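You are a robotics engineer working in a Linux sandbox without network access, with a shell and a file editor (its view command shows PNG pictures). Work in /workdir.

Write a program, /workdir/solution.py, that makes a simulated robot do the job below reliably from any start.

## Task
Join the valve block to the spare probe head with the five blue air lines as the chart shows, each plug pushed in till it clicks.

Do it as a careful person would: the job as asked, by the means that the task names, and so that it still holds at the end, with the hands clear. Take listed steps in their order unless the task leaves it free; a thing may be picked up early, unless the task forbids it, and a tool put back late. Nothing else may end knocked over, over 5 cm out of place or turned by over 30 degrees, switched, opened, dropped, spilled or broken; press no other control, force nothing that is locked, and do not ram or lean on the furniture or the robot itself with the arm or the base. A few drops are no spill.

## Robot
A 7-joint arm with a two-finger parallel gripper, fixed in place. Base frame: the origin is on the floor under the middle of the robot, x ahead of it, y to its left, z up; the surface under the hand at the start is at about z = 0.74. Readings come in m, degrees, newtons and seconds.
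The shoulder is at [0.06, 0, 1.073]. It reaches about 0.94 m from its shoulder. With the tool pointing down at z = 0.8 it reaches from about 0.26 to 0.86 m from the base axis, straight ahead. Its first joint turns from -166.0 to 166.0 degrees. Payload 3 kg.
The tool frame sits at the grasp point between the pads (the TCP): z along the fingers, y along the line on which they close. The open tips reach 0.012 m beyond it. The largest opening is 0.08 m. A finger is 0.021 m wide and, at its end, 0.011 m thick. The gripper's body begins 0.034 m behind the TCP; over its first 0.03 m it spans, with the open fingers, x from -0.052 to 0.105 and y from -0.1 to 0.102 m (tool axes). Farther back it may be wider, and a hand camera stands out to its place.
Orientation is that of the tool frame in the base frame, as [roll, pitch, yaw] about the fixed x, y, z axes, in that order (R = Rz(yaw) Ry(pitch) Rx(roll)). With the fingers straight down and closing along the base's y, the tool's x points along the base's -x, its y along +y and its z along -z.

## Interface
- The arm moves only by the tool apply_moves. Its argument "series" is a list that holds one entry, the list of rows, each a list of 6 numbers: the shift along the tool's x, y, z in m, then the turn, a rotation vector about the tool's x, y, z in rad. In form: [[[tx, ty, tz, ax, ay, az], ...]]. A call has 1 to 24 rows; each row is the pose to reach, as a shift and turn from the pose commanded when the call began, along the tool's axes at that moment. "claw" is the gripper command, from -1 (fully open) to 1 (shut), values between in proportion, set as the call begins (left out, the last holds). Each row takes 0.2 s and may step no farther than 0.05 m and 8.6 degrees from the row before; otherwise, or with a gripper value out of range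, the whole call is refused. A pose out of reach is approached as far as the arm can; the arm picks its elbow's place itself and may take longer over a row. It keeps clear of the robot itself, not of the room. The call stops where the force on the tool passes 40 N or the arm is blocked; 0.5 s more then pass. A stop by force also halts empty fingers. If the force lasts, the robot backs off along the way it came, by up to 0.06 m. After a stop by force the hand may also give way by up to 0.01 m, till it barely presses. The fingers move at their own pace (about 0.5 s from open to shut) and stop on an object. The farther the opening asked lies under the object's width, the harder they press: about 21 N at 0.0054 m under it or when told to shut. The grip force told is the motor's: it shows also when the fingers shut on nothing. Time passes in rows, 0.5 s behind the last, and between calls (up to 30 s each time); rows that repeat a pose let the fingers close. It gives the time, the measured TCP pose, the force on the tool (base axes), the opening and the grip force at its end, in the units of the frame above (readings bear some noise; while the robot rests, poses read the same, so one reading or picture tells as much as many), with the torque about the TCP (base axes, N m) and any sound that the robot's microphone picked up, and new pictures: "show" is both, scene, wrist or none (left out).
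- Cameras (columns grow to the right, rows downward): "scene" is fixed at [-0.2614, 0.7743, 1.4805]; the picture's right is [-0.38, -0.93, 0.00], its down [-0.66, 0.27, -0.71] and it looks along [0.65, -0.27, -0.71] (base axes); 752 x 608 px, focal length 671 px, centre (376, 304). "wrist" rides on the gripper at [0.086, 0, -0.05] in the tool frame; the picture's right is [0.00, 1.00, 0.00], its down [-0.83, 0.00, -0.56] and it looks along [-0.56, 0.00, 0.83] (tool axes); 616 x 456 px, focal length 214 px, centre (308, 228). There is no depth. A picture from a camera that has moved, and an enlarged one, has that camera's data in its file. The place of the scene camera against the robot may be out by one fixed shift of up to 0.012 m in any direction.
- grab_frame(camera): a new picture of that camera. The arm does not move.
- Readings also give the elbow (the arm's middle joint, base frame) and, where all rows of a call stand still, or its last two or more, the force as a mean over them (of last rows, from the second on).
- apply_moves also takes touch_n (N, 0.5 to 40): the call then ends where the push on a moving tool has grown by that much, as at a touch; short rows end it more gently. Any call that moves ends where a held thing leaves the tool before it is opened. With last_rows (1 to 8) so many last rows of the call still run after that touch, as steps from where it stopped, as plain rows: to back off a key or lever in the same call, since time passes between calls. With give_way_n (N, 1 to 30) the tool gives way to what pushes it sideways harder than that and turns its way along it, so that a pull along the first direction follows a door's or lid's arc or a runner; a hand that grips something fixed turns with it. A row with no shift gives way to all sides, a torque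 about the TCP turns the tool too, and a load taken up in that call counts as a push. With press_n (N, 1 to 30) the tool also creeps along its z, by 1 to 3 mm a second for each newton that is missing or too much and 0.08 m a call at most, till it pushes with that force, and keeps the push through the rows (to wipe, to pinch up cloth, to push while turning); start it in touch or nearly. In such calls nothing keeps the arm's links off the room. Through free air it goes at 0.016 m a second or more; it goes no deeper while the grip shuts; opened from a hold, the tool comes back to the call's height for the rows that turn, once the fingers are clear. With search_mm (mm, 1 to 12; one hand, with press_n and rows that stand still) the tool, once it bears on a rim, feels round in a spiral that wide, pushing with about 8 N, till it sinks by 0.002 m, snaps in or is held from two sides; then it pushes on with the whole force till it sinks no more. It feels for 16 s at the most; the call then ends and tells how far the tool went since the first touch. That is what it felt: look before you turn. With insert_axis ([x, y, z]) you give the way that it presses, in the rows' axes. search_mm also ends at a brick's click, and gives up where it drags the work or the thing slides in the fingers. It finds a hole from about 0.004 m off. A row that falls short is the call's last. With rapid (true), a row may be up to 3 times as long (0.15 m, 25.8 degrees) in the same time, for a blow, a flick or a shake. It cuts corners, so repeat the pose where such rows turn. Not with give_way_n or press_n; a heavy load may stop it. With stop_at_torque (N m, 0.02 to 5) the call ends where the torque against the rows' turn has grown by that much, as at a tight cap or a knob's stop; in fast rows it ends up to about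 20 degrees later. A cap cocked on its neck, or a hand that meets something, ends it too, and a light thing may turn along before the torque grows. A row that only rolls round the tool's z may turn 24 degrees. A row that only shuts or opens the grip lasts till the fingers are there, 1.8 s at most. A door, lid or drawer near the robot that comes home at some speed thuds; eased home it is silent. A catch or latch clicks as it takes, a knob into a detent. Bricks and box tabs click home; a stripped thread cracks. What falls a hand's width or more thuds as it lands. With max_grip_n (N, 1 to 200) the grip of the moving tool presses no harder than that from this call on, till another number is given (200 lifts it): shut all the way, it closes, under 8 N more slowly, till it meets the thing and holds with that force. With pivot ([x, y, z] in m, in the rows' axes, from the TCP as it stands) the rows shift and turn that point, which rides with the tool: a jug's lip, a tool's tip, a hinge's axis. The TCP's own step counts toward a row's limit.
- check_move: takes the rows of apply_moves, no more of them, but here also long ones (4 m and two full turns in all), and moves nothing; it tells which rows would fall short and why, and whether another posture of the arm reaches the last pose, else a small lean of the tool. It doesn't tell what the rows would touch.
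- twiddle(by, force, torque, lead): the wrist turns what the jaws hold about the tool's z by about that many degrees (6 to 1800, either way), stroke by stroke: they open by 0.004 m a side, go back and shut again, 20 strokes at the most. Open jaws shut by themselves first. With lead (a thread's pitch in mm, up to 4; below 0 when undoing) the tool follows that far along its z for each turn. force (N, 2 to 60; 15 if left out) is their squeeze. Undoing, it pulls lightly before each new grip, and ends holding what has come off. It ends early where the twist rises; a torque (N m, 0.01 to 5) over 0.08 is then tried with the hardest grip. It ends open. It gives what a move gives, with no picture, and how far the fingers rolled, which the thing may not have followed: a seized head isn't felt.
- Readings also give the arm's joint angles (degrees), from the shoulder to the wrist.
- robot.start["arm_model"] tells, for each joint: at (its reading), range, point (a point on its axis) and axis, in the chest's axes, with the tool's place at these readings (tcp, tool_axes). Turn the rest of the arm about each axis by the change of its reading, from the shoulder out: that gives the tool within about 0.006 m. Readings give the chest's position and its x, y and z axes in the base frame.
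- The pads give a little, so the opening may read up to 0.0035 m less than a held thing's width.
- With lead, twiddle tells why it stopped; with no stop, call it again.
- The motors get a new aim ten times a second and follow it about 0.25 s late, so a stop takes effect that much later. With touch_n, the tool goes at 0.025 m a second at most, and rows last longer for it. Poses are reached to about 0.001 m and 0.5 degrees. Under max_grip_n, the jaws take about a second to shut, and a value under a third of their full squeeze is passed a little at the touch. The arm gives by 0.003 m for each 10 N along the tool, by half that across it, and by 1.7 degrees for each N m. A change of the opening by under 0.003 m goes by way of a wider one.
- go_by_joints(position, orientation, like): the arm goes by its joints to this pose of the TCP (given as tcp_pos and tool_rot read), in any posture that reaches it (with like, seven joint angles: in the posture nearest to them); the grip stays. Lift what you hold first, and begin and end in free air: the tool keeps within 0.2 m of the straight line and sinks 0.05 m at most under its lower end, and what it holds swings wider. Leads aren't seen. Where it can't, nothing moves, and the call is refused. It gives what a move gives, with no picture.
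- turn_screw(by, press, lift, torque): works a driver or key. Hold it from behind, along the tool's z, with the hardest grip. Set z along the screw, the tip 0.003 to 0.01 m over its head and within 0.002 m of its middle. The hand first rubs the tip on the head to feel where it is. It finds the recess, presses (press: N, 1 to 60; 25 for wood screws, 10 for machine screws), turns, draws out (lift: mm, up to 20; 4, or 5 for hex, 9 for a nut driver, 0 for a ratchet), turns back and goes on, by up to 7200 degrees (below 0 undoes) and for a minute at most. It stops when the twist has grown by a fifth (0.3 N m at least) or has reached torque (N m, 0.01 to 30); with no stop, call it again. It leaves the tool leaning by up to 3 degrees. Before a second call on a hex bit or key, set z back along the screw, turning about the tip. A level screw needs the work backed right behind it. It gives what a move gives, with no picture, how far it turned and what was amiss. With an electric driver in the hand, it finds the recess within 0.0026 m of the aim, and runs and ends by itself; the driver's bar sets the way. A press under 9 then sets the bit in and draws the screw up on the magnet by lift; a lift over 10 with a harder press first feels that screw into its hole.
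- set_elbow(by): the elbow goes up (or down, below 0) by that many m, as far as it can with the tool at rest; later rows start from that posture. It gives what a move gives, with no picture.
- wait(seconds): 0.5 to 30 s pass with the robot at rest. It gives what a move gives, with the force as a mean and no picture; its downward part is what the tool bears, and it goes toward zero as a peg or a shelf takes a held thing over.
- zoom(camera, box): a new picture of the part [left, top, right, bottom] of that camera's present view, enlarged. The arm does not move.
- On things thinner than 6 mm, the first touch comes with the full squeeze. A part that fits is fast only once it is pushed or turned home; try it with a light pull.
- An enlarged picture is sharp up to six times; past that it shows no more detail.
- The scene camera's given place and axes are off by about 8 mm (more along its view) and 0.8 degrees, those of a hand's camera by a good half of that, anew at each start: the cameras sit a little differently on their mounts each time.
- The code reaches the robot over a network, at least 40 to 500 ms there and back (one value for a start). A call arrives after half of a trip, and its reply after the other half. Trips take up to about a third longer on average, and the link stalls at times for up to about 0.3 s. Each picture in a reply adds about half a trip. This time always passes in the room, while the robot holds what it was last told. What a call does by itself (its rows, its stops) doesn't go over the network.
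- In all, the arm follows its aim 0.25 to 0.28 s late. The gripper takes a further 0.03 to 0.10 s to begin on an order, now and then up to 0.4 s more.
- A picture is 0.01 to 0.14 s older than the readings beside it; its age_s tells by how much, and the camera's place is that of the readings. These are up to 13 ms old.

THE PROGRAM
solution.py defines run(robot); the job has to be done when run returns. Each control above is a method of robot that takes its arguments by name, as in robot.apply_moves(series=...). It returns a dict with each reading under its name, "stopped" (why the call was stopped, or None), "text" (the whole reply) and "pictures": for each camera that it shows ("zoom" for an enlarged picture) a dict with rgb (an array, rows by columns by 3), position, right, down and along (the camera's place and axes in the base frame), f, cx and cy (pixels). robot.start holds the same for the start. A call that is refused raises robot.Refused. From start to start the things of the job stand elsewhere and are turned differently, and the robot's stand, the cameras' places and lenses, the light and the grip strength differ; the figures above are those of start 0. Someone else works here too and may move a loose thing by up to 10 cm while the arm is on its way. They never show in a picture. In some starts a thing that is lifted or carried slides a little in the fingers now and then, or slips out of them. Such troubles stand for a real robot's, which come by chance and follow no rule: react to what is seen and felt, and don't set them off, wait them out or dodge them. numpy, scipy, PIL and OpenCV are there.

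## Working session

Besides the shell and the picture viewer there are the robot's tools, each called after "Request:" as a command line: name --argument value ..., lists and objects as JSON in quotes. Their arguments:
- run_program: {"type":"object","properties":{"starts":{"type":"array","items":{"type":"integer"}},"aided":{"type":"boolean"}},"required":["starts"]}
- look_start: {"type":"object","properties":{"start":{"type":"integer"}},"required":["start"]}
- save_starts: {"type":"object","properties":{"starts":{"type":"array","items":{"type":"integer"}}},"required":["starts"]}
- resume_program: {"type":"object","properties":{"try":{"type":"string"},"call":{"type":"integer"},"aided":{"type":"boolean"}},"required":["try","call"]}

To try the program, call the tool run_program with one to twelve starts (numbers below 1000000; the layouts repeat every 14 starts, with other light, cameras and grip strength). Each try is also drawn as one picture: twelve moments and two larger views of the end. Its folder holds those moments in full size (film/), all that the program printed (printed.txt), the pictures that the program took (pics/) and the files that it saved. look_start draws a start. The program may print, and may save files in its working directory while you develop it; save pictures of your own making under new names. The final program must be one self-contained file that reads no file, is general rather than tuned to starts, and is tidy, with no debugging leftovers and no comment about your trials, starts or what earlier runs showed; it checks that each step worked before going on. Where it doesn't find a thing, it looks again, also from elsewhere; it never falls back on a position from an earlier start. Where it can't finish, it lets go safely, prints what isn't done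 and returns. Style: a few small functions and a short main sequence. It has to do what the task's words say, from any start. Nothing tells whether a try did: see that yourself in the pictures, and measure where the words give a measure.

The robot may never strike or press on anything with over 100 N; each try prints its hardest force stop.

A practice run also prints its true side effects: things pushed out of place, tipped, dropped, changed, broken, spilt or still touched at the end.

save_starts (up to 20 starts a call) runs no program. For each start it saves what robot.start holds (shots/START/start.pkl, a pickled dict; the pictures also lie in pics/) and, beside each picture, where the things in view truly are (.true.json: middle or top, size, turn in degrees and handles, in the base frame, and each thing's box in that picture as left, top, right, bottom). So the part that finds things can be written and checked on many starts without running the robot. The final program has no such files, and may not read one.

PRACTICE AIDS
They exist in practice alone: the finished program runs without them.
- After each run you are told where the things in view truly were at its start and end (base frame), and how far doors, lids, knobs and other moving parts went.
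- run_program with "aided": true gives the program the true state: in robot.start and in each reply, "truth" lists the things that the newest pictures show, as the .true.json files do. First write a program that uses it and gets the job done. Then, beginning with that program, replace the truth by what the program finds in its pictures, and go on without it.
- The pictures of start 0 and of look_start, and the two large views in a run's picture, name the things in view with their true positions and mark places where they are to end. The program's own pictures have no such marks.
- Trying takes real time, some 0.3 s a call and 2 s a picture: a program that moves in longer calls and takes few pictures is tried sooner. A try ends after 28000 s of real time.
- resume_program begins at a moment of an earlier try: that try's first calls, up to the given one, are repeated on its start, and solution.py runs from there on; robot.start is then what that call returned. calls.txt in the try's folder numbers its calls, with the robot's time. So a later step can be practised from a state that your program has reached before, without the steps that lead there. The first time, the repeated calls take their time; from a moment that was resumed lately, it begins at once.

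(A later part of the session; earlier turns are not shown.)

View /workdir/runs/013_start7/film.png

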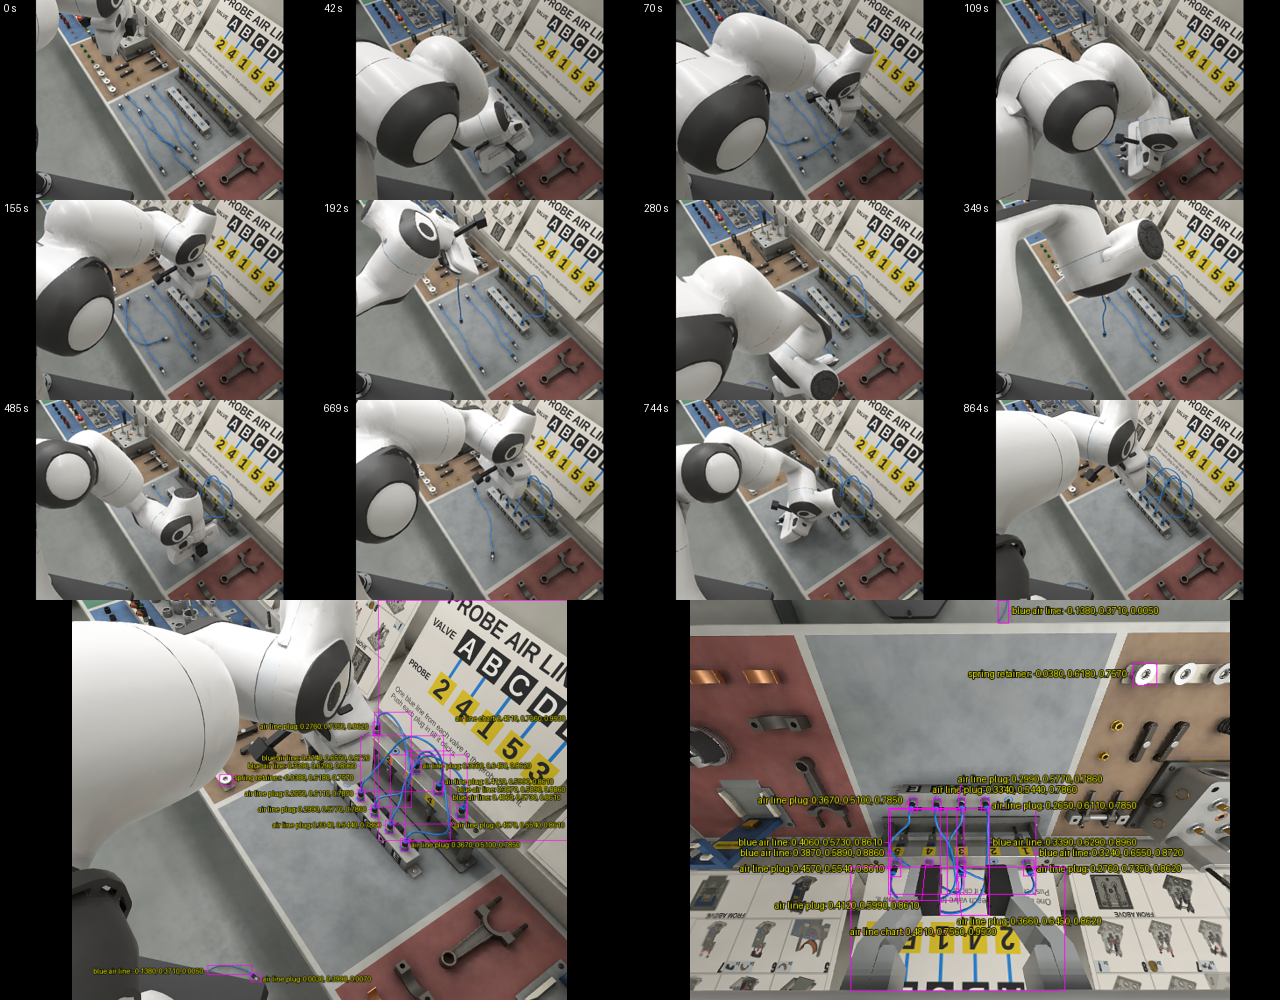

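```bash
cd /workdir && wc -l src/*.py && cat src/a_head.py src/b_view.py
```

```text
  113 src/a_head.py
  156 src/b_view.py
  128 src/c_arm.py
   91 src/d_plugs.py
  133 src/e_room.py
   51 src/f_setup.py
  306 src/g_job.py
  978 total
"""Joins the valve block to the probe head with the five air lines, as the chart shows.

Work is done in the bench frame: its origin lies on the bench under the middle valve,
x runs along the valves, y toward the probe head and z up. Lengths are in metres and
angles in degrees. A tool pose is [x, y, z, azimuth, lean, roll]: the hand's camera is on
the side of the azimuth, and the fingers lean that way from straight down.
"""
from dataclasses import dataclass
from itertools import product

import cv2
import numpy as np
from scipy import ndimage
from scipy.optimize import least_squares, linear_sum_assignment
from scipy.spatial import cKDTree
from scipy.spatial.transform import Rotation

X, Y, Z = np.eye(3)
BENCH_HEIGHT = 0.74
PORT_NAMES = "ABCDE12345"
PORTS = np.array([[0.048 * k, 0.0, 0.036] for k in range(-2, 3)]
                 + [[0.064 * k, 0.095, 0.112] for k in range(-2, 3)])
RING_RADIUS = 0.008

# A plug is placed by its grip point, on its axis in the black sleeve.
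# Pieces of its outline: what lies inside, from and to where along the axis, at which radius,
# from and to which angle off the line of sight, and whether it faces the tip (1), the hose (-1) or aside.
OUTLINE = ([(kind, along, radius, (angle, angle), 0) for angle in (-87, 87) for kind, along, radius in (
    ("blue", (-0.0082, -0.0062), 0.0055), ("dark", (-0.004, 0.0005), 0.0059),
    ("dark", (0.0010, 0.0055), 0.0059), ("metal", (0.022, 0.026), 0.0023))]
    + [("blue", (-0.005, -0.005), 0.0059, (a - 10, a + 10), 1) for a in (-52, -26, 0, 26, 52)]
    + [("blue", (-0.0089, -0.0089), 0.0055, (a - 15, a + 15), -1) for a in (-50, 50)]
    + [("dark", (0.0071, 0.0071), 0.0068, (-30, 30), 1), ("metal", (0.0287, 0.0287), 0.0004, (-90, 90), 1)])
TIP, LYING_HEIGHT, HOSE = 0.029, 0.0063, 0.31

CAMERA_PLACE = np.array([0.086, 0.0, -0.05])
CAMERA_AXES = np.array([[0.0, 1.0, 0.0], [-0.827, 0.0, -0.562], [-0.562, 0.0, 0.827]])
CAMERA_TILT = 34.2
FRONT = -90.0
OPENING = 0.022
# The bearings from a valve at which a line's far end is laid down, and how far its plug then points off them.
BEARINGS, SKEW = (-112, -56), -33
# Where the tip is tried on a port: nearer to the hand, and aside.
TRIALS = np.array([(0.5, 0), (3.3, 0), (-2.3, 0), (6, 0.7), (-5, -0.7), (2, -2), (-1, 2), (-7.7, 0.7), (8.7, -0.7)]) / 1000

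# Boxes by two corners: the fixture, what stands around the mat, and the hand in the tool's axes.
FIXTURE = [((-0.127, -0.018, 0), (0.127, 0.037, 0.036)), ((-0.147, -0.013, 0), (0.147, 0.013, 0.008)),
           ((-0.183, 0.078, 0), (0.183, 0.112, 0.113)), ((-0.192, 0.068, 0), (0.192, 0.122, 0.006))]
SURROUNDINGS = [((-1, 0.15, 0), (1, 1, 0.08)), ((-1, 0.19, 0), (1, 1, 0.2)), ((-1, 0.24, 0), (1, 1, 1)),
                ((-1, -0.27, 0), (-0.255, 1, 0.036)), ((-1, -0.02, 0), (-0.25, 1, 0.05)),
                ((0.262, -0.27, 0), (1, 1, 0.036)), ((-1, -0.1, 0), (-0.35, 1, 0.2)), ((0.35, -0.27, 0), (1, 1, 0.16))]
HAND = [((-0.024, -0.102, -0.10), (0.024, 0.102, -0.036)), ((0.085, -0.014, -0.08), (0.109, 0.014, -0.047)),
        ((0.0, -0.012, -0.08), (0.09, 0.012, -0.05)), ((-0.052, -0.02, -0.095), (-0.024, 0.02, -0.055)),
        ((-0.045, -0.045, -0.28), (0.045, 0.045, -0.10))]
FINGERS = [((-0.0105, -0.026, -0.008), (0.0105, 0.026, 0.012)), ((-0.0105, -0.039, -0.036), (0.0105, 0.039, -0.008))]


class Setback(Exception):
    """A step did not work out."""


@dataclass
class Plug:
    point: np.ndarray
    axis: np.ndarray
    score: float = 1.0


def unit(v):
    return np.asarray(v, float) / np.linalg.norm(v, axis=-1, keepdims=True)


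def level(azimuth):
    """The level direction at this many degrees from x."""
    a = np.radians(azimuth)
    return np.stack([np.cos(a), np.sin(a), np.zeros_like(a)], -1)


def azimuth_of(v):
    return np.degrees(np.arctan2(v[1], v[0]))


def wrapped(angle):
    return (angle + 180) % 360 - 180


def turn(axis, degrees):
    return Rotation.from_rotvec(np.radians(degrees) * np.asarray(axis, float)).as_matrix()


def pose_at(point, azimuth, lean, roll=0.0):
    return np.r_[point, azimuth, lean, roll]


def axes_of(pose):
    return Rotation.from_euler("xyz", [180 + pose[5], -pose[4], pose[3]], degrees=True).as_matrix()


def pose_from(point, axes):
    roll, pitch, yaw = Rotation.from_matrix(axes).as_euler("xyz", degrees=True)
    return pose_at(point, yaw, -pitch, wrapped(roll - 180))


def shifted(pose, shift):
    return np.r_[pose[:3] + shift, pose[3:]]


def viewpoint(target, distance, azimuth, tilt):
    """The pose in which the hand's camera looks at target, tilted toward azimuth from straight above."""
    pose = pose_at(target, azimuth, CAMERA_TILT - tilt)
    return shifted(pose, -axes_of(pose) @ (CAMERA_PLACE + distance * CAMERA_AXES[2]))


# ---------------------------------------------------------------- pictures

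class View:
    """A picture and its camera; axes holds the rows right, down and along."""

    def __init__(self, rgb, place, axes, focal, centre):
        self.rgb, self.place, self.axes, self.focal, self.centre = rgb, place, axes, focal, centre
        colour = rgb.astype(np.float32)
        tint = (colour[..., 2] - colour[..., 0]) / (colour[..., 2] + colour[..., 0] + 20)
        self.tint = tint - np.float32(np.median(np.append(tint[np.abs(tint) < 0.22], 0)))
        self.light = np.percentile(colour.max(2), 60)
        blue = np.clip((self.tint - 0.12) / 0.24, 0, 1)
        dark = np.clip((0.62 - colour.max(2) / self.light) / 0.2, 0, 1) * (1 - blue)
        self.blue, self.dark = (cv2.GaussianBlur(image.astype(np.float32), (0, 0), 0.6) for image in (blue, dark))

    def project(self, points):
        local = (points - self.place) @ self.axes.T
        return self.centre + self.focal * local[..., :2] / np.maximum(local[..., 2:], 1e-3)

    def on_level(self, pixels, height):
        rays = (pixels - self.centre) / self.focal @ self.axes[:2] + self.axes[2]
        return self.place + rays * (height - self.place[2]) / np.minimum(rays[..., 2:], -1e-3)

    def sample(self, image, points):
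        """The image's values at a two-dimensional array of points; 0 outside the picture."""
        pixels = (self.project(points) - 0.5).astype(np.float32)
        return cv2.remap(image, pixels[..., 0], pixels[..., 1], cv2.INTER_LINEAR)


def patch(centre, across, up, half_width, half_height, step):
    """A grid of points in a plane, as rows from the top."""
    a = np.arange(-round(half_width / step), round(half_width / step) + 1) * step
    b = np.arange(round(half_height / step), -round(half_height / step) - 1, -1) * step
    return centre + a[None, :, None] * across + b[:, None, None] * up


def remounted(place, axes, mount):
    """A camera's place and axes after a shift and turn along its own axes."""
    return place + mount[:3] @ axes, Rotation.from_rotvec(mount[3:]).as_matrix() @ axes


# ---------------------------------------------------------------- the fixture

def ring_response(tint, step):
    """High where a level picture shows a blue ring with no blue in or around it."""
    def around(radius):
        shifts = level(np.arange(0.0, 360, 30))[:, :2] * radius / step
        return np.stack([cv2.warpAffine(tint, np.c_[np.eye(2), s], tint.shape[::-1]) for s in shifts])
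    on = around(RING_RADIUS)
    return np.minimum(np.sort(on - around(0.013), 0)[2:8].mean(0), np.sort(on, 0)[3] - cv2.blur(tint, (3, 3)))


def port_row_guesses(peaks, ports):
    """Origins and x axes under which two of the peaks are ports of this row."""
    pitch = ports[1, 0] - ports[0, 0]
    for a in peaks:
        for b in peaks:
            n = round(np.linalg.norm(b - a) / pitch)
            if 2 <= n <= 4 and abs(np.linalg.norm(b - a) - n * pitch) < 0.006:
                axes = turn(Z, azimuth_of(b - a))
                for first in range(5 - n):
                    yield ((a + b) / 2 - axes @ (ports[first] + ports[first + n]) / 2), axes


def find_fixture(view, height, step=0.0015, reach=0.6):
    """Origin and axes of the bench frame in the view's frame."""
    middle = view.on_level(view.centre, height)
    responses, guesses = [], []
    for ports in (PORTS[:5], PORTS[5:]):
        grid = patch(middle + ports[0, 2] * Z, X, Y, reach, reach, step)
        response = ring_response(view.sample(view.tint, grid), step)
        responses.append(ndimage.maximum_filter(response, 7))
        tops = (response == responses[-1]) & (response > 0.02)
        guesses += port_row_guesses(grid[tops][np.argsort(-response[tops])[:12]], ports)

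    def support(guess):
        cells = ((guess[0] + PORTS @ guess[1].T - middle)[:, :2] * [1, -1] + reach) / step
        cells = np.clip(np.round(cells).astype(int), 0, len(responses[0]) - 1)
        found = np.array([responses[k // 5][row, col] for k, (col, row) in enumerate(cells)])
        return np.clip(found / 0.06, 0, 1).sum() + 0.1 * found.sum()

    best = max(guesses, key=support, default=None)
    if best is None or support(best) < 5.5:
        raise Setback("the valve block and the probe head are not in view")
    return best


def ring_pixel(view, port, step=0.00025):
    """Where the picture shows the middle of the ring expected near port, or None."""
    grid = patch(port, X, Y, 0.023, 0.023, step)
    radius = np.linalg.norm(patch(np.zeros(3), X, Y, 0.012, 0.012, step), axis=2)
    model = np.exp(-((radius - RING_RADIUS) / 0.0012) ** 2).astype(np.float32)
    match = cv2.matchTemplate(view.sample(view.tint, grid), model, cv2.TM_CCOEFF_NORMED)
    if match.max() < 0.72:
        return None
    row, col = ndimage.center_of_mass(np.maximum(match - 0.85 * match.max(), 0))
    return view.project(port + step * ((col - len(match) // 2) * X - (row - len(match) // 2) * Y))


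def calibrate(views):
    """The hand camera's mount error and the true ports, from rings seen in several poses."""
    seen = [(view, k, ring_pixel(view, port)) for view in views for k, port in enumerate(PORTS)]
    seen = [s for s in seen if s[2] is not None]
    if len(seen) < 5 * len(views):
        raise Setback("too few ports are in view")

    def ports_of(q):
        return np.vstack([PORTS[:5] @ turn(Z, q[9]).T + q[6:9], PORTS[5:] @ turn(Z, q[13]).T + q[10:13]])

    def misfit(q):
        ports, errors = ports_of(q), []
        for view, k, pixel in seen:
            place, axes = remounted(view.place, view.axes, q[:6])
            local = axes @ (ports[k] - place)
            errors += list((view.centre + view.focal * local[:2] / local[2] - pixel) / 0.3)
        return np.r_[errors, q[:3] / 0.004, q[3:6] / 0.008, (q[8] - q[12]) / 0.001]

    fit = least_squares(misfit, np.zeros(14), loss="soft_l1", x_scale=[1e-3] * 9 + [0.1] + [1e-3] * 3 + [0.1])
    log("calibrate", len(seen), np.round(np.std(fit.fun), 2), np.round(fit.x * 1000, 1))  # dev
    if np.median(np.abs(fit.fun)) > 2:
        raise Setback("the views of the ports disagree")
    return fit.x[:6], ports_of(fit.x)


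# ---------------------------------------------------------------- the chart

def digits(view, plane):
    """The digits on the five yellow tiles in this plane, from the left, each as a small picture."""
    colour = view.sample(view.rgb, plane).astype(np.float32)
    yellow = view.sample(view.tint, plane) < -0.28
    tiles, count = ndimage.label(ndimage.binary_fill_holes(ndimage.binary_closing(yellow, np.ones((3, 13)))))
    sizes = np.bincount(tiles.ravel(), minlength=6)[1:]
    largest = np.argsort(-sizes)[:5]
    if count < 5 or sizes[largest[-1]] < 0.4 * sizes[largest[0]]:
        raise Setback("five yellow tiles are not in view")
    pictures = []
    for k in sorted(largest + 1, key=lambda k: np.nonzero(tiles == k)[1].mean()):
        inside = ndimage.binary_erosion(tiles == k, iterations=2)
        ink = inside & (colour.max(2) < 0.62 * np.percentile(colour[inside, 0], 80))
        rows, cols = np.nonzero(ink)
        scale = 8 / max(rows.std(), 1)
        warp = np.array([[scale, 0, 20 - scale * cols.mean()], [0, scale, 20 - scale * rows.mean()]])
        pictures.append(cv2.GaussianBlur(cv2.warpAffine(ink.astype(np.float32), warp, (40, 40)), (0, 0), 1).ravel())
    return np.array(pictures)


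def match_digits(chart, labels):
    """For each of the chart's digits, which of the labels it is."""
    likeness = np.nan_to_num(np.corrcoef(chart, labels)[:5, 5:])
    order = linear_sum_assignment(-likeness)[1]
    log("digits", order + 1, np.round(likeness[range(5), order], 2), np.round(np.sort(likeness, 1)[:, -2], 2))  # dev
    if np.sum(likeness.argmax(1) == order) < 4 or np.median(likeness[range(5), order]) < 0.8:
        raise Setback("the chart's digits are unclear")
    return order
```

```bash
cd /workdir && cat src/c_arm.py src/d_plugs.py
```

```text
# ---------------------------------------------------------------- the arm

def claw_for(gap):
    return 1 - gap / 0.04


class Arm:
    """The robot, commanded and read in the bench frame."""

    def __init__(self, robot):
        self.robot, self.reply, self.sounds = robot, robot.start, []
        self.lens = robot.start["pictures"]["wrist"]
        self.mount = np.zeros(6)
        self.origin, self.frame = np.zeros(3), np.eye(3)
        self.aim = self.pose

    def shift_frame(self, origin, axes):
        """Takes a new frame, given in the present one."""
        self.origin, self.frame = self.origin + self.frame @ origin, self.frame @ axes
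        self.aim = pose_from((self.aim[:3] - origin) @ axes, axes.T @ axes_of(self.aim))

    @property
    def pose(self):
        axes = Rotation.from_euler("xyz", self.reply["tool_rot"], degrees=True).as_matrix()
        return pose_from((self.reply["tcp_pos"] - self.origin) @ self.frame, self.frame.T @ axes)

    @property
    def force(self):
        return np.array(self.reply.get("mean force", self.reply["wrist_force"])) @ self.frame

    @property
    def gap(self):
        return self.reply["finger_gap"]

    @property
    def trouble(self):
        """Why the last call ended early or fell short, or None."""
        return self.reply["stopped"] or ("out of reach" if "out of reach" in self.reply["text"] else None)

    def unwound(self, pose):
        """The pose with its azimuth counted from the robot's side, so that the wrist stays in its range."""
        home = azimuth_of(-self.origin @ self.frame - pose[:3])
        return np.r_[pose[:3], home + wrapped(pose[3] - home), pose[4:]]

    def row(self, pose):
        axes = axes_of(self.aim)
        twist = Rotation.from_matrix(axes.T @ axes_of(pose)).as_rotvec()
        return [float(v) for v in np.r_[(pose[:3] - self.aim[:3]) @ axes, twist]]

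    def note(self, reply, aim):
        """Takes in a reply; the aim is kept while the tool follows it, as rows count from the aim."""
        self.reply = reply
        self.sounds += [line for line in reply["text"].splitlines() if line.startswith("heard")]
        miss = self.pose - aim
        miss[3:] = wrapped(miss[3:])
        self.aim = aim + miss * (1 if self.trouble else 0.1 * (np.linalg.norm(self.force) < 3))
        log_reply(self, miss)  # dev

    def run_rows(self, poses, **options):
        self.note(self.robot.apply_moves(series=[[self.row(pose) for pose in poses]], **options), poses[-1])
        return self.trouble

    def path(self, waypoints, step, angle=8):
        poses, here = [], self.unwound(self.aim)
        for there in map(self.unwound, waypoints):
            change = np.abs(there - here)
            count = max(np.linalg.norm(change[:3]) / step, (np.hypot(*change[3:5]) + change[5]) / angle, 1)
            poses += list(np.linspace(here, there, int(np.ceil(count)) + 1)[1:])
            here = there
        return poses

    def move(self, *waypoints, step=0.045, **options):
        """Goes through the waypoints; returns why it stopped early, or None."""
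        poses = self.path(waypoints, step)
        poses.append(poses[-1])
        for first in range(0, len(poses), 24):
            if self.run_rows(poses[first:first + 24], **options):
                break
        return self.trouble

    def reaches(self, *waypoints):
        rows = [self.row(pose) for pose in self.path(waypoints, 1.0, 90)]
        return "fall short" not in self.robot.check_move(series=[rows])["text"]

    def go(self, *waypoints, **options):
        """A move that has to arrive."""
        if self.move(*waypoints, **options) and np.linalg.norm(self.pose[:3] - waypoints[-1][:3]) > 0.004:
            raise Setback(f"a move fell short ({self.trouble})")

    def nudge(self, shift, **options):
        self.run_rows([shifted(self.aim, shift * share) for share in (0.5, 1, 1, 1)], **options)

    def creep(self, pose):
        """A short move that is counted from where the tool truly is."""
        self.nudge(pose[:3] - self.pose[:3])

    def rise(self, height):
        self.move(shifted(self.aim, max(height - self.aim[2], 0.01) * Z), step=0.02)

    def open_to(self, gap):
        self.nudge(0 * Z, claw=claw_for(gap))

    def raise_elbow(self):
        self.note(self.robot.set_elbow(by=0.3), self.aim)

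    def heard(self, sound):
        return any(sound in line for line in self.sounds)

    def view_of(self, picture, mount):
        axes = np.array([picture["right"], picture["down"], picture["along"]])
        place, axes = remounted(np.array(picture["position"]), axes, mount)
        return View(picture["rgb"], (place - self.origin) @ self.frame, axes @ self.frame,
                    picture["f"], np.array([picture["cx"], picture["cy"]]))

    def look(self, points, margin):
        """An enlarged picture of these points, with a margin around them, from the hand's camera."""
        size = np.array(self.lens["rgb"].shape[1::-1])
        local = ((np.atleast_2d(points) - self.pose[:3]) @ axes_of(self.pose) - CAMERA_PLACE) @ CAMERA_AXES.T
        spots = np.vstack([(local[:, :2] + s) / np.maximum(local[:, 2:], 0.02) for s in (-margin, margin)])
        pixels = size / 2 + self.lens["f"] * spots
        box = size * np.clip((np.ptp(pixels, axis=0) / size).max(), 1 / 6, 1)
        corner = np.clip((pixels.min(0) + pixels.max(0) - box) / 2, 0, size - box)
        reply = self.robot.zoom(camera="wrist", box=[int(v) for v in np.r_[corner, corner + box]])
        view = self.view_of(reply["pictures"]["zoom"], self.mount)
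        record(self, view, reply)  # dev
        return view


# ---------------------------------------------------------------- plugs

def plug_likeness(view, points, axes):
    """For each of the points and each of the axes, how well a plug there explains the picture."""
    blue, dark = view.blue, view.dark
    points, axes = points[:, None], axes[None]
    side = unit(np.cross(axes, view.place - points))
    top = np.cross(side, axes)

    def mean(image, along, radius, *angles):
        spots = [points + s * axes + radius * (np.cos(a) * top + np.sin(a) * side)
                 for s in along for a in np.radians(angles)]
        return np.mean([view.sample(image, spot) for spot in spots], 0)

    collet = np.minimum(mean(blue, [-0.007], 0.0055, -45, -25), mean(blue, [-0.007], 0.0055, 25, 45))
    sleeve = mean(dark, [-0.003, 0.0, 0.003], 0.006, -45, -20, 20, 45)
    nut = 1 - mean(np.maximum(blue, dark), [0.011, 0.015], 0.007, -25, 0, 25)
    hose = mean(blue, [-0.016, -0.020], 0.001, -90, 90)
    beside = 1 - mean(dark, [-0.007, 0.001], 0.0105, -90, 90)
    return collet * sleeve * (0.3 + 0.7 * nut) * (0.5 + 0.5 * hose) * (0.5 + 0.5 * beside)


def spot_plugs(view, centre, half_width, half_depth):
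    """The plugs that lie about level in this area, likeliest first."""
    grid = patch(centre, X, Y, half_width, half_depth, 0.001)
    near = ndimage.maximum_filter(cv2.blur(view.sample(view.blue, grid), (3, 3)), 21) > 0.5
    points = grid[near & (cv2.blur(view.sample(view.dark, grid), (5, 5)) > 0.5)][:30000]
    if len(points) == 0:
        return []
    axes = level(np.arange(0.0, 360, 10))
    likeness = np.vstack([plug_likeness(view, part, axes) for part in np.array_split(points, 1 + len(points) // 3000)])
    plugs = []
    for k in np.argsort(-likeness.max(1)):
        if likeness[k].max() < 0.15:
            break
        if all(np.linalg.norm(points[k] - plug.point) > 0.010 for plug in plugs):
            plugs.append(Plug(points[k], axes[likeness[k].argmax()], likeness[k].max()))
    return plugs


def outline(plug, view):
    """For each piece of the plug's outline, a few points on it and its outward direction."""
    _, along, radius, angles, way = (np.array(column) for column in zip(*OUTLINE))
    along, angles = np.linspace(*along.T, 7).T, np.radians(np.linspace(*angles.T, 7).T)
    eye = view.place - plug.point
    side = unit(np.cross(plug.axis, eye))
    facing = np.where((way < 0) & (eye @ plug.axis < along[:, 0]), -radius, radius)
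    local = np.dstack([along, radius[:, None] * np.sin(angles), facing[:, None] * np.cos(angles)])
    outward = np.where(way[:, None], way[:, None] * plug.axis, np.sign(angles[:, :1]) * side)
    return plug.point + local @ [plug.axis, side, np.cross(side, plug.axis)], outward


def nearest_edges(view, plug, reach):
    """For each piece of the outline, the pixel of the edge found within reach, its normal and its strength."""
    pieces, outward = outline(plug, view)
    offsets = np.arange(-reach - 0.0008, reach + 0.0008, 0.00004)
    found = []
    for (kind, *_), points, way in zip(OUTLINE, pieces, outward):
        colour = view.sample(view.rgb, points[:, None] + offsets[:, None] * way).mean(0) / view.light
        slope = ndimage.gaussian_filter1d(colour, 4, axis=0, order=1, mode="nearest") * 10
        edge = {"blue": slope[:, 0] - slope[:, 2], "dark": 1.5 * slope[:, 0], "metal": np.abs(slope[:, 0])}[kind]
        peaks = np.where(edge == ndimage.maximum_filter1d(edge, 5), edge, 0)
        k = np.argmax(np.sqrt(np.maximum(peaks, 0)) * np.exp(-(offsets / reach) ** 2 / 2))
        here, beside = (view.project(points + (offsets[k] + more) * way).mean(0) for more in (0, 0.001))
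        found.append([*here, *(beside - here) / np.sum((beside - here) ** 2), np.clip(peaks[k] / 0.12, 0, 1)])
    return np.array(found)


def fit_plug(views, start, trust):
    """The plug's pose by its edges in the views; trust is how far its x, y, z, heading and pitch may be off."""
    side = unit(np.cross(start.axis, Z))
    tilts = np.array([side, np.cross(side, start.axis)])

    def posed(q):
        return Plug(start.point + q[:3], unit(start.axis + q[3:] @ tilts))

    def gaps(q):
        middles = np.vstack([view.project(outline(posed(q), view)[0]).mean(1) for view in views])
        return np.sum((middles - edges[:, :2]) * edges[:, 2:4], 1)

    q = np.zeros(5)
    for reach in (0.003, 0.0015, 0.0008, 0.0004):
        edges = np.vstack([nearest_edges(view, posed(q), reach) for view in views])
        q = least_squares(lambda q: np.r_[edges[:, 4] * gaps(q) / (200 * reach), q / trust * 0.0004 / reach],
                          q, loss="cauchy", x_scale=[1e-3] * 3 + [0.05] * 2, max_nfev=12).x
    plug = posed(q)
    plug.score = np.mean(edges[:, 4] * (np.abs(gaps(q)) < 0.3))
    plug.gaps = gaps(q), edges[:, 4]  # dev
    return plug
```

```bash
cd /workdir && cat src/e_room.py src/f_setup.py
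```

```text
# ---------------------------------------------------------------- room for the hand

def box_points(boxes, step):
    return np.array([point for low, high in boxes for point in product(
        *(np.linspace(a, b, 2 + int((b - a) / step)) for a, b in zip(low, high)))])


HAND_POINTS = box_points(HAND + FINGERS, 0.017)


def distance_to(boxes, points):
    low, high = np.array(boxes).transpose(1, 0, 2)
    return np.linalg.norm(np.maximum(np.maximum(low - points[:, None], points[:, None] - high), 0), axis=2).min()


def hand_room(pose, boxes):
    """How far the hand keeps from the boxes."""
    return distance_to(boxes, pose[:3] + HAND_POINTS @ axes_of(pose).T)


def room_among(clutter, pose):
    """How far the hand keeps from the clutter's points."""
    return distance_to(HAND + FINGERS, (clutter - pose[:3]) @ axes_of(pose))


def above_bench(pose):
    lowest = pose[2] + (HAND_POINTS @ axes_of(pose).T)[:, 2].min()
    return shifted(pose, max(-lowest, 0) * Z)


def grasp_of(plug):
    """The leaning grasp from which a quarter turn of the hand stands the plug on its tip."""
    pitch = np.degrees(np.arcsin(plug.axis[2]))
    up = np.cross(plug.axis, unit(np.cross(Z, plug.axis)))
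    return above_bench(pose_at(plug.point + 0.009 * up - 0.001 * plug.axis, azimuth_of(plug.axis), 45 + np.clip(pitch, -15, 6)))


def other_grasps(plug, course):
    """Grasps of the plug or its hose that serve only to move it, each with how awkward it is."""
    spots = [(plug.point + along * plug.axis, plug.axis, 0) for along in (0.002, 0.012)]
    spots += [(course[k], course[k - 1] - course[k + 1], k / 10) for k in (4, 7, 10) if k + 1 < len(course)]
    for (point, axis, cost), flip, yaw, lean, roll in product(spots, (0, 180), (0, -20, 20), (0, -20, 30), (0, -12, 12)):
        pose = pose_at(point, azimuth_of(axis) + flip + yaw, lean, roll)
        yield above_bench(shifted(pose, -0.005 * axes_of(pose)[:, 2])), cost + abs(yaw) / 40 + abs(roll) / 24 + abs(lean) / 200


def upright(held, tip, azimuth):
    """The pose that holds the plug tip down at this point, with the hand toward azimuth."""
    axes = axes_of(pose_at(tip, azimuth, -45))
    axes = Rotation.align_vectors([-Z], [axes @ held.axis])[0].as_matrix() @ axes
    return pose_from(tip - axes @ (held.point + TIP * held.axis), axes)


def lying(held, place):
    """The pose that lays the held plug down like place."""
    way = np.sign(held.axis[0])
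    lean = np.clip(np.degrees(np.arctan2(way * held.axis[2], way * held.axis[0])), -20, 45)
    pose = pose_at(place.point, azimuth_of(way * place.axis), lean)
    return shifted(above_bench(shifted(pose, -axes_of(pose) @ held.point)), 0.002 * Z)


def places_around(anchor, bearings, skew, boxes):
    """Places on the mat where a plug can be taken well, with its hose running toward the anchor."""
    places = [Plug(anchor * [1, 1, 0] + radius * level(bearing) + LYING_HEIGHT * Z, level(bearing + skew))
              for bearing, radius in product(np.arange(*bearings, 4.0), np.arange(0.15, 0.2, 0.006))]
    return [place for place in places
            if place.point[1] > -0.205 and abs(place.point[0]) < 0.19 and hand_room(grasp_of(place), boxes) > 0.015]


def clearness(place, clutter, wish):
    """High for a place that leaves the fingers room and lies near the point wished for."""
    return min(room_among(clutter, grasp_of(place)), 0.018) - 0.05 * np.linalg.norm(place.point - wish)


# ---------------------------------------------------------------- what lies on the mat

class Survey:
    """The loose plugs and the hoses that some views of the mat show."""
    MIDDLE, REACH = np.array([0.0, -0.10, 0.0]), (0.31, 0.20)

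    def __init__(self, views, boxes):
        self.views, self.plugs = views, []
        found = [plug for view in views for plug in spot_plugs(view, self.MIDDLE + LYING_HEIGHT * Z, *self.REACH)
                 if distance_to(boxes, np.linspace(plug.point, view.place, 120)) > 0.003]
        for plug in sorted(found, key=lambda plug: -plug.score):
            if plug.score > 0.25 and all(np.linalg.norm(plug.point - other.point) > 0.011 for other in self.plugs):
                self.plugs.append(plug)
        grid = patch(self.MIDDLE + 0.003 * Z, X, Y, *self.REACH, 0.0015)
        self.hoses = grid[self.blue_at(grid) > 0.6]
        self.courses = {id(plug): self.traced(plug) for plug in self.plugs}
        log("survey", *self.plugs)  # dev

    def blue_at(self, points):
        return np.max([view.sample(view.blue, points) for view in self.views], 0)

    def course(self, plug):
        return self.courses[id(plug)]

    def traced(self, plug, step=0.004):
        """The way that the plug's hose takes, as it appears on the level of the mat."""
        start = (plug.point - 0.012 * plug.axis) * [1, 1, 0] + 0.003 * Z
        paths, headings, gains = start[None, None], np.array([azimuth_of(-plug.axis)]), np.zeros(1)
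        bends = np.array([-18, -10, -4, 0, 4, 10, 18])
        for k in range(round((HOSE - 0.02) / step)):
            turned = headings[:, None] + bends
            ends = paths[:, -1:] + step * level(turned)
            gained = (gains[:, None] + 0.97 ** k * (self.blue_at(ends) - (bends / 20) ** 2)).ravel()
            order = np.argsort(-gained)
            cells = np.round(np.c_[ends.reshape(-1, 3) / 0.001, turned.ravel() / 5])[order]
            kept = order[np.sort(np.unique(cells, axis=0, return_index=True)[1])[:120]]
            paths = np.concatenate([paths[kept // len(bends)], ends.reshape(-1, 1, 3)[kept]], 1)
            headings, gains = turned.ravel()[kept], gained[kept]
        lost = np.convolve(self.blue_at(paths[:1])[0] < 0.3, np.ones(4), "valid") == 4
        return paths[0, :max(np.argmax(np.append(lost, True)), 1)]

    def leads_to(self, plug, port):
        """Whether the plug's hose runs to the plug that stands in this port."""
        course = cKDTree(self.course(plug))
        tops = [view.on_level(view.project(port + rise * Z), 0.003) for view in self.views for rise in (0.03, 0.05)]
        return course.query(tops)[0].min() < 0.022

    def clutter(self, plug, lifted):
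        """Points on all that lies here, but for this plug's end of its line or, if it is lifted, the whole line."""
        course = self.course(plug)
        gone = np.vstack([plug.point + np.linspace(-0.012, 0, 5)[:, None] * plug.axis, course if lifted else course[:18]])
        points = [self.hoses[cKDTree(gone[:, :2]).query(self.hoses[:, :2])[0] > 0.006][::2], [[0, 1, 0]]]
        for other in self.plugs:
            if other is not plug and not (lifted and np.linalg.norm(other.point - gone[-1]) < 0.045):
                middle = other.point + 0.008 * other.axis + 0.005 * Z
                points.append(patch(middle, other.axis, np.cross(Z, other.axis), 0.018, 0.006, 0.003).reshape(-1, 3))
        return np.vstack(points)


# ---------------------------------------------------------------- getting ready

def first_that_works(step, variants):
    """The step's result with the first of the variants under which it meets no setback."""
    for variant in variants[:-1]:
        try:
            return step(*variant)
        except Setback as why:
            print(f"Looking again: {why}.")
    return step(*variants[-1])


def find_bench(arm):
    """Sets the arm's frame on the fixture, calibrates the hand's camera there and returns the ports."""
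    def from_afar(bearing):
        if bearing is None:
            return find_fixture(arm.view_of(arm.robot.start["pictures"]["scene"], np.zeros(6)), BENCH_HEIGHT)
        target = 0.6 * level(bearing) + BENCH_HEIGHT * Z
        arm.move(viewpoint(target, 0.42, bearing + 180, 25))
        return find_fixture(arm.look(target, 0.25), BENCH_HEIGHT)

    def from_near(swing, further):
        arm.move(viewpoint(middle, 0.26 + further, FRONT + swing, 30))
        arm.shift_frame(*find_fixture(arm.look(PORTS, 0.06 + further), 0.0, reach=0.3))
        views = []
        for azimuth, tilt, distance in ((-45, 25, 0.22), (0, 48, 0.24), (45, 25, 0.22), (0, 20, 0.22)):
            arm.move(viewpoint(middle, distance + further, FRONT + swing + azimuth, tilt))
            views.append(arm.look(PORTS, 0.02))
        return calibrate(views)

    middle = PORTS.mean(0)
    arm.rise(BENCH_HEIGHT + 0.25)
    arm.shift_frame(*first_that_works(from_afar, [(None,), (50,), (15,), (85,), (-20,), (-55,)]))
    arm.mount, ports = first_that_works(from_near, [(0, 0), (15, 0.03), (-15, 0.06)])
    origin, axes = ports[:5].mean(0) - PORTS[2], turn(Z, azimuth_of(ports[4] - ports[0]))
    arm.shift_frame(origin, axes)
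    return (ports - origin) @ axes


def read_chart(arm):
    """For each valve from the left, the index of the port that the chart gives it."""
    def from_there(swing, tilt, distance):
        arm.move(viewpoint(np.array([0.02, 0.15, 0.14]), distance, FRONT + swing, tilt))
        views = [arm.look(plane[::10, ::10].reshape(-1, 3), 0.01) for plane in planes]
        return 5 + match_digits(*map(digits, views, planes))

    planes = (patch(np.array([0.03, 0.23, 0.197]), X, unit([0, 0.63, 1]), 0.22, 0.06, 0.001),
              patch(np.array([0.0, 0.08, 0.098]), X, Z, 0.16, 0.018, 0.0005))
    return first_that_works(from_there, [(0, 58, 0.32), (-20, 64, 0.30), (20, 52, 0.30), (0, 68, 0.38)])
```

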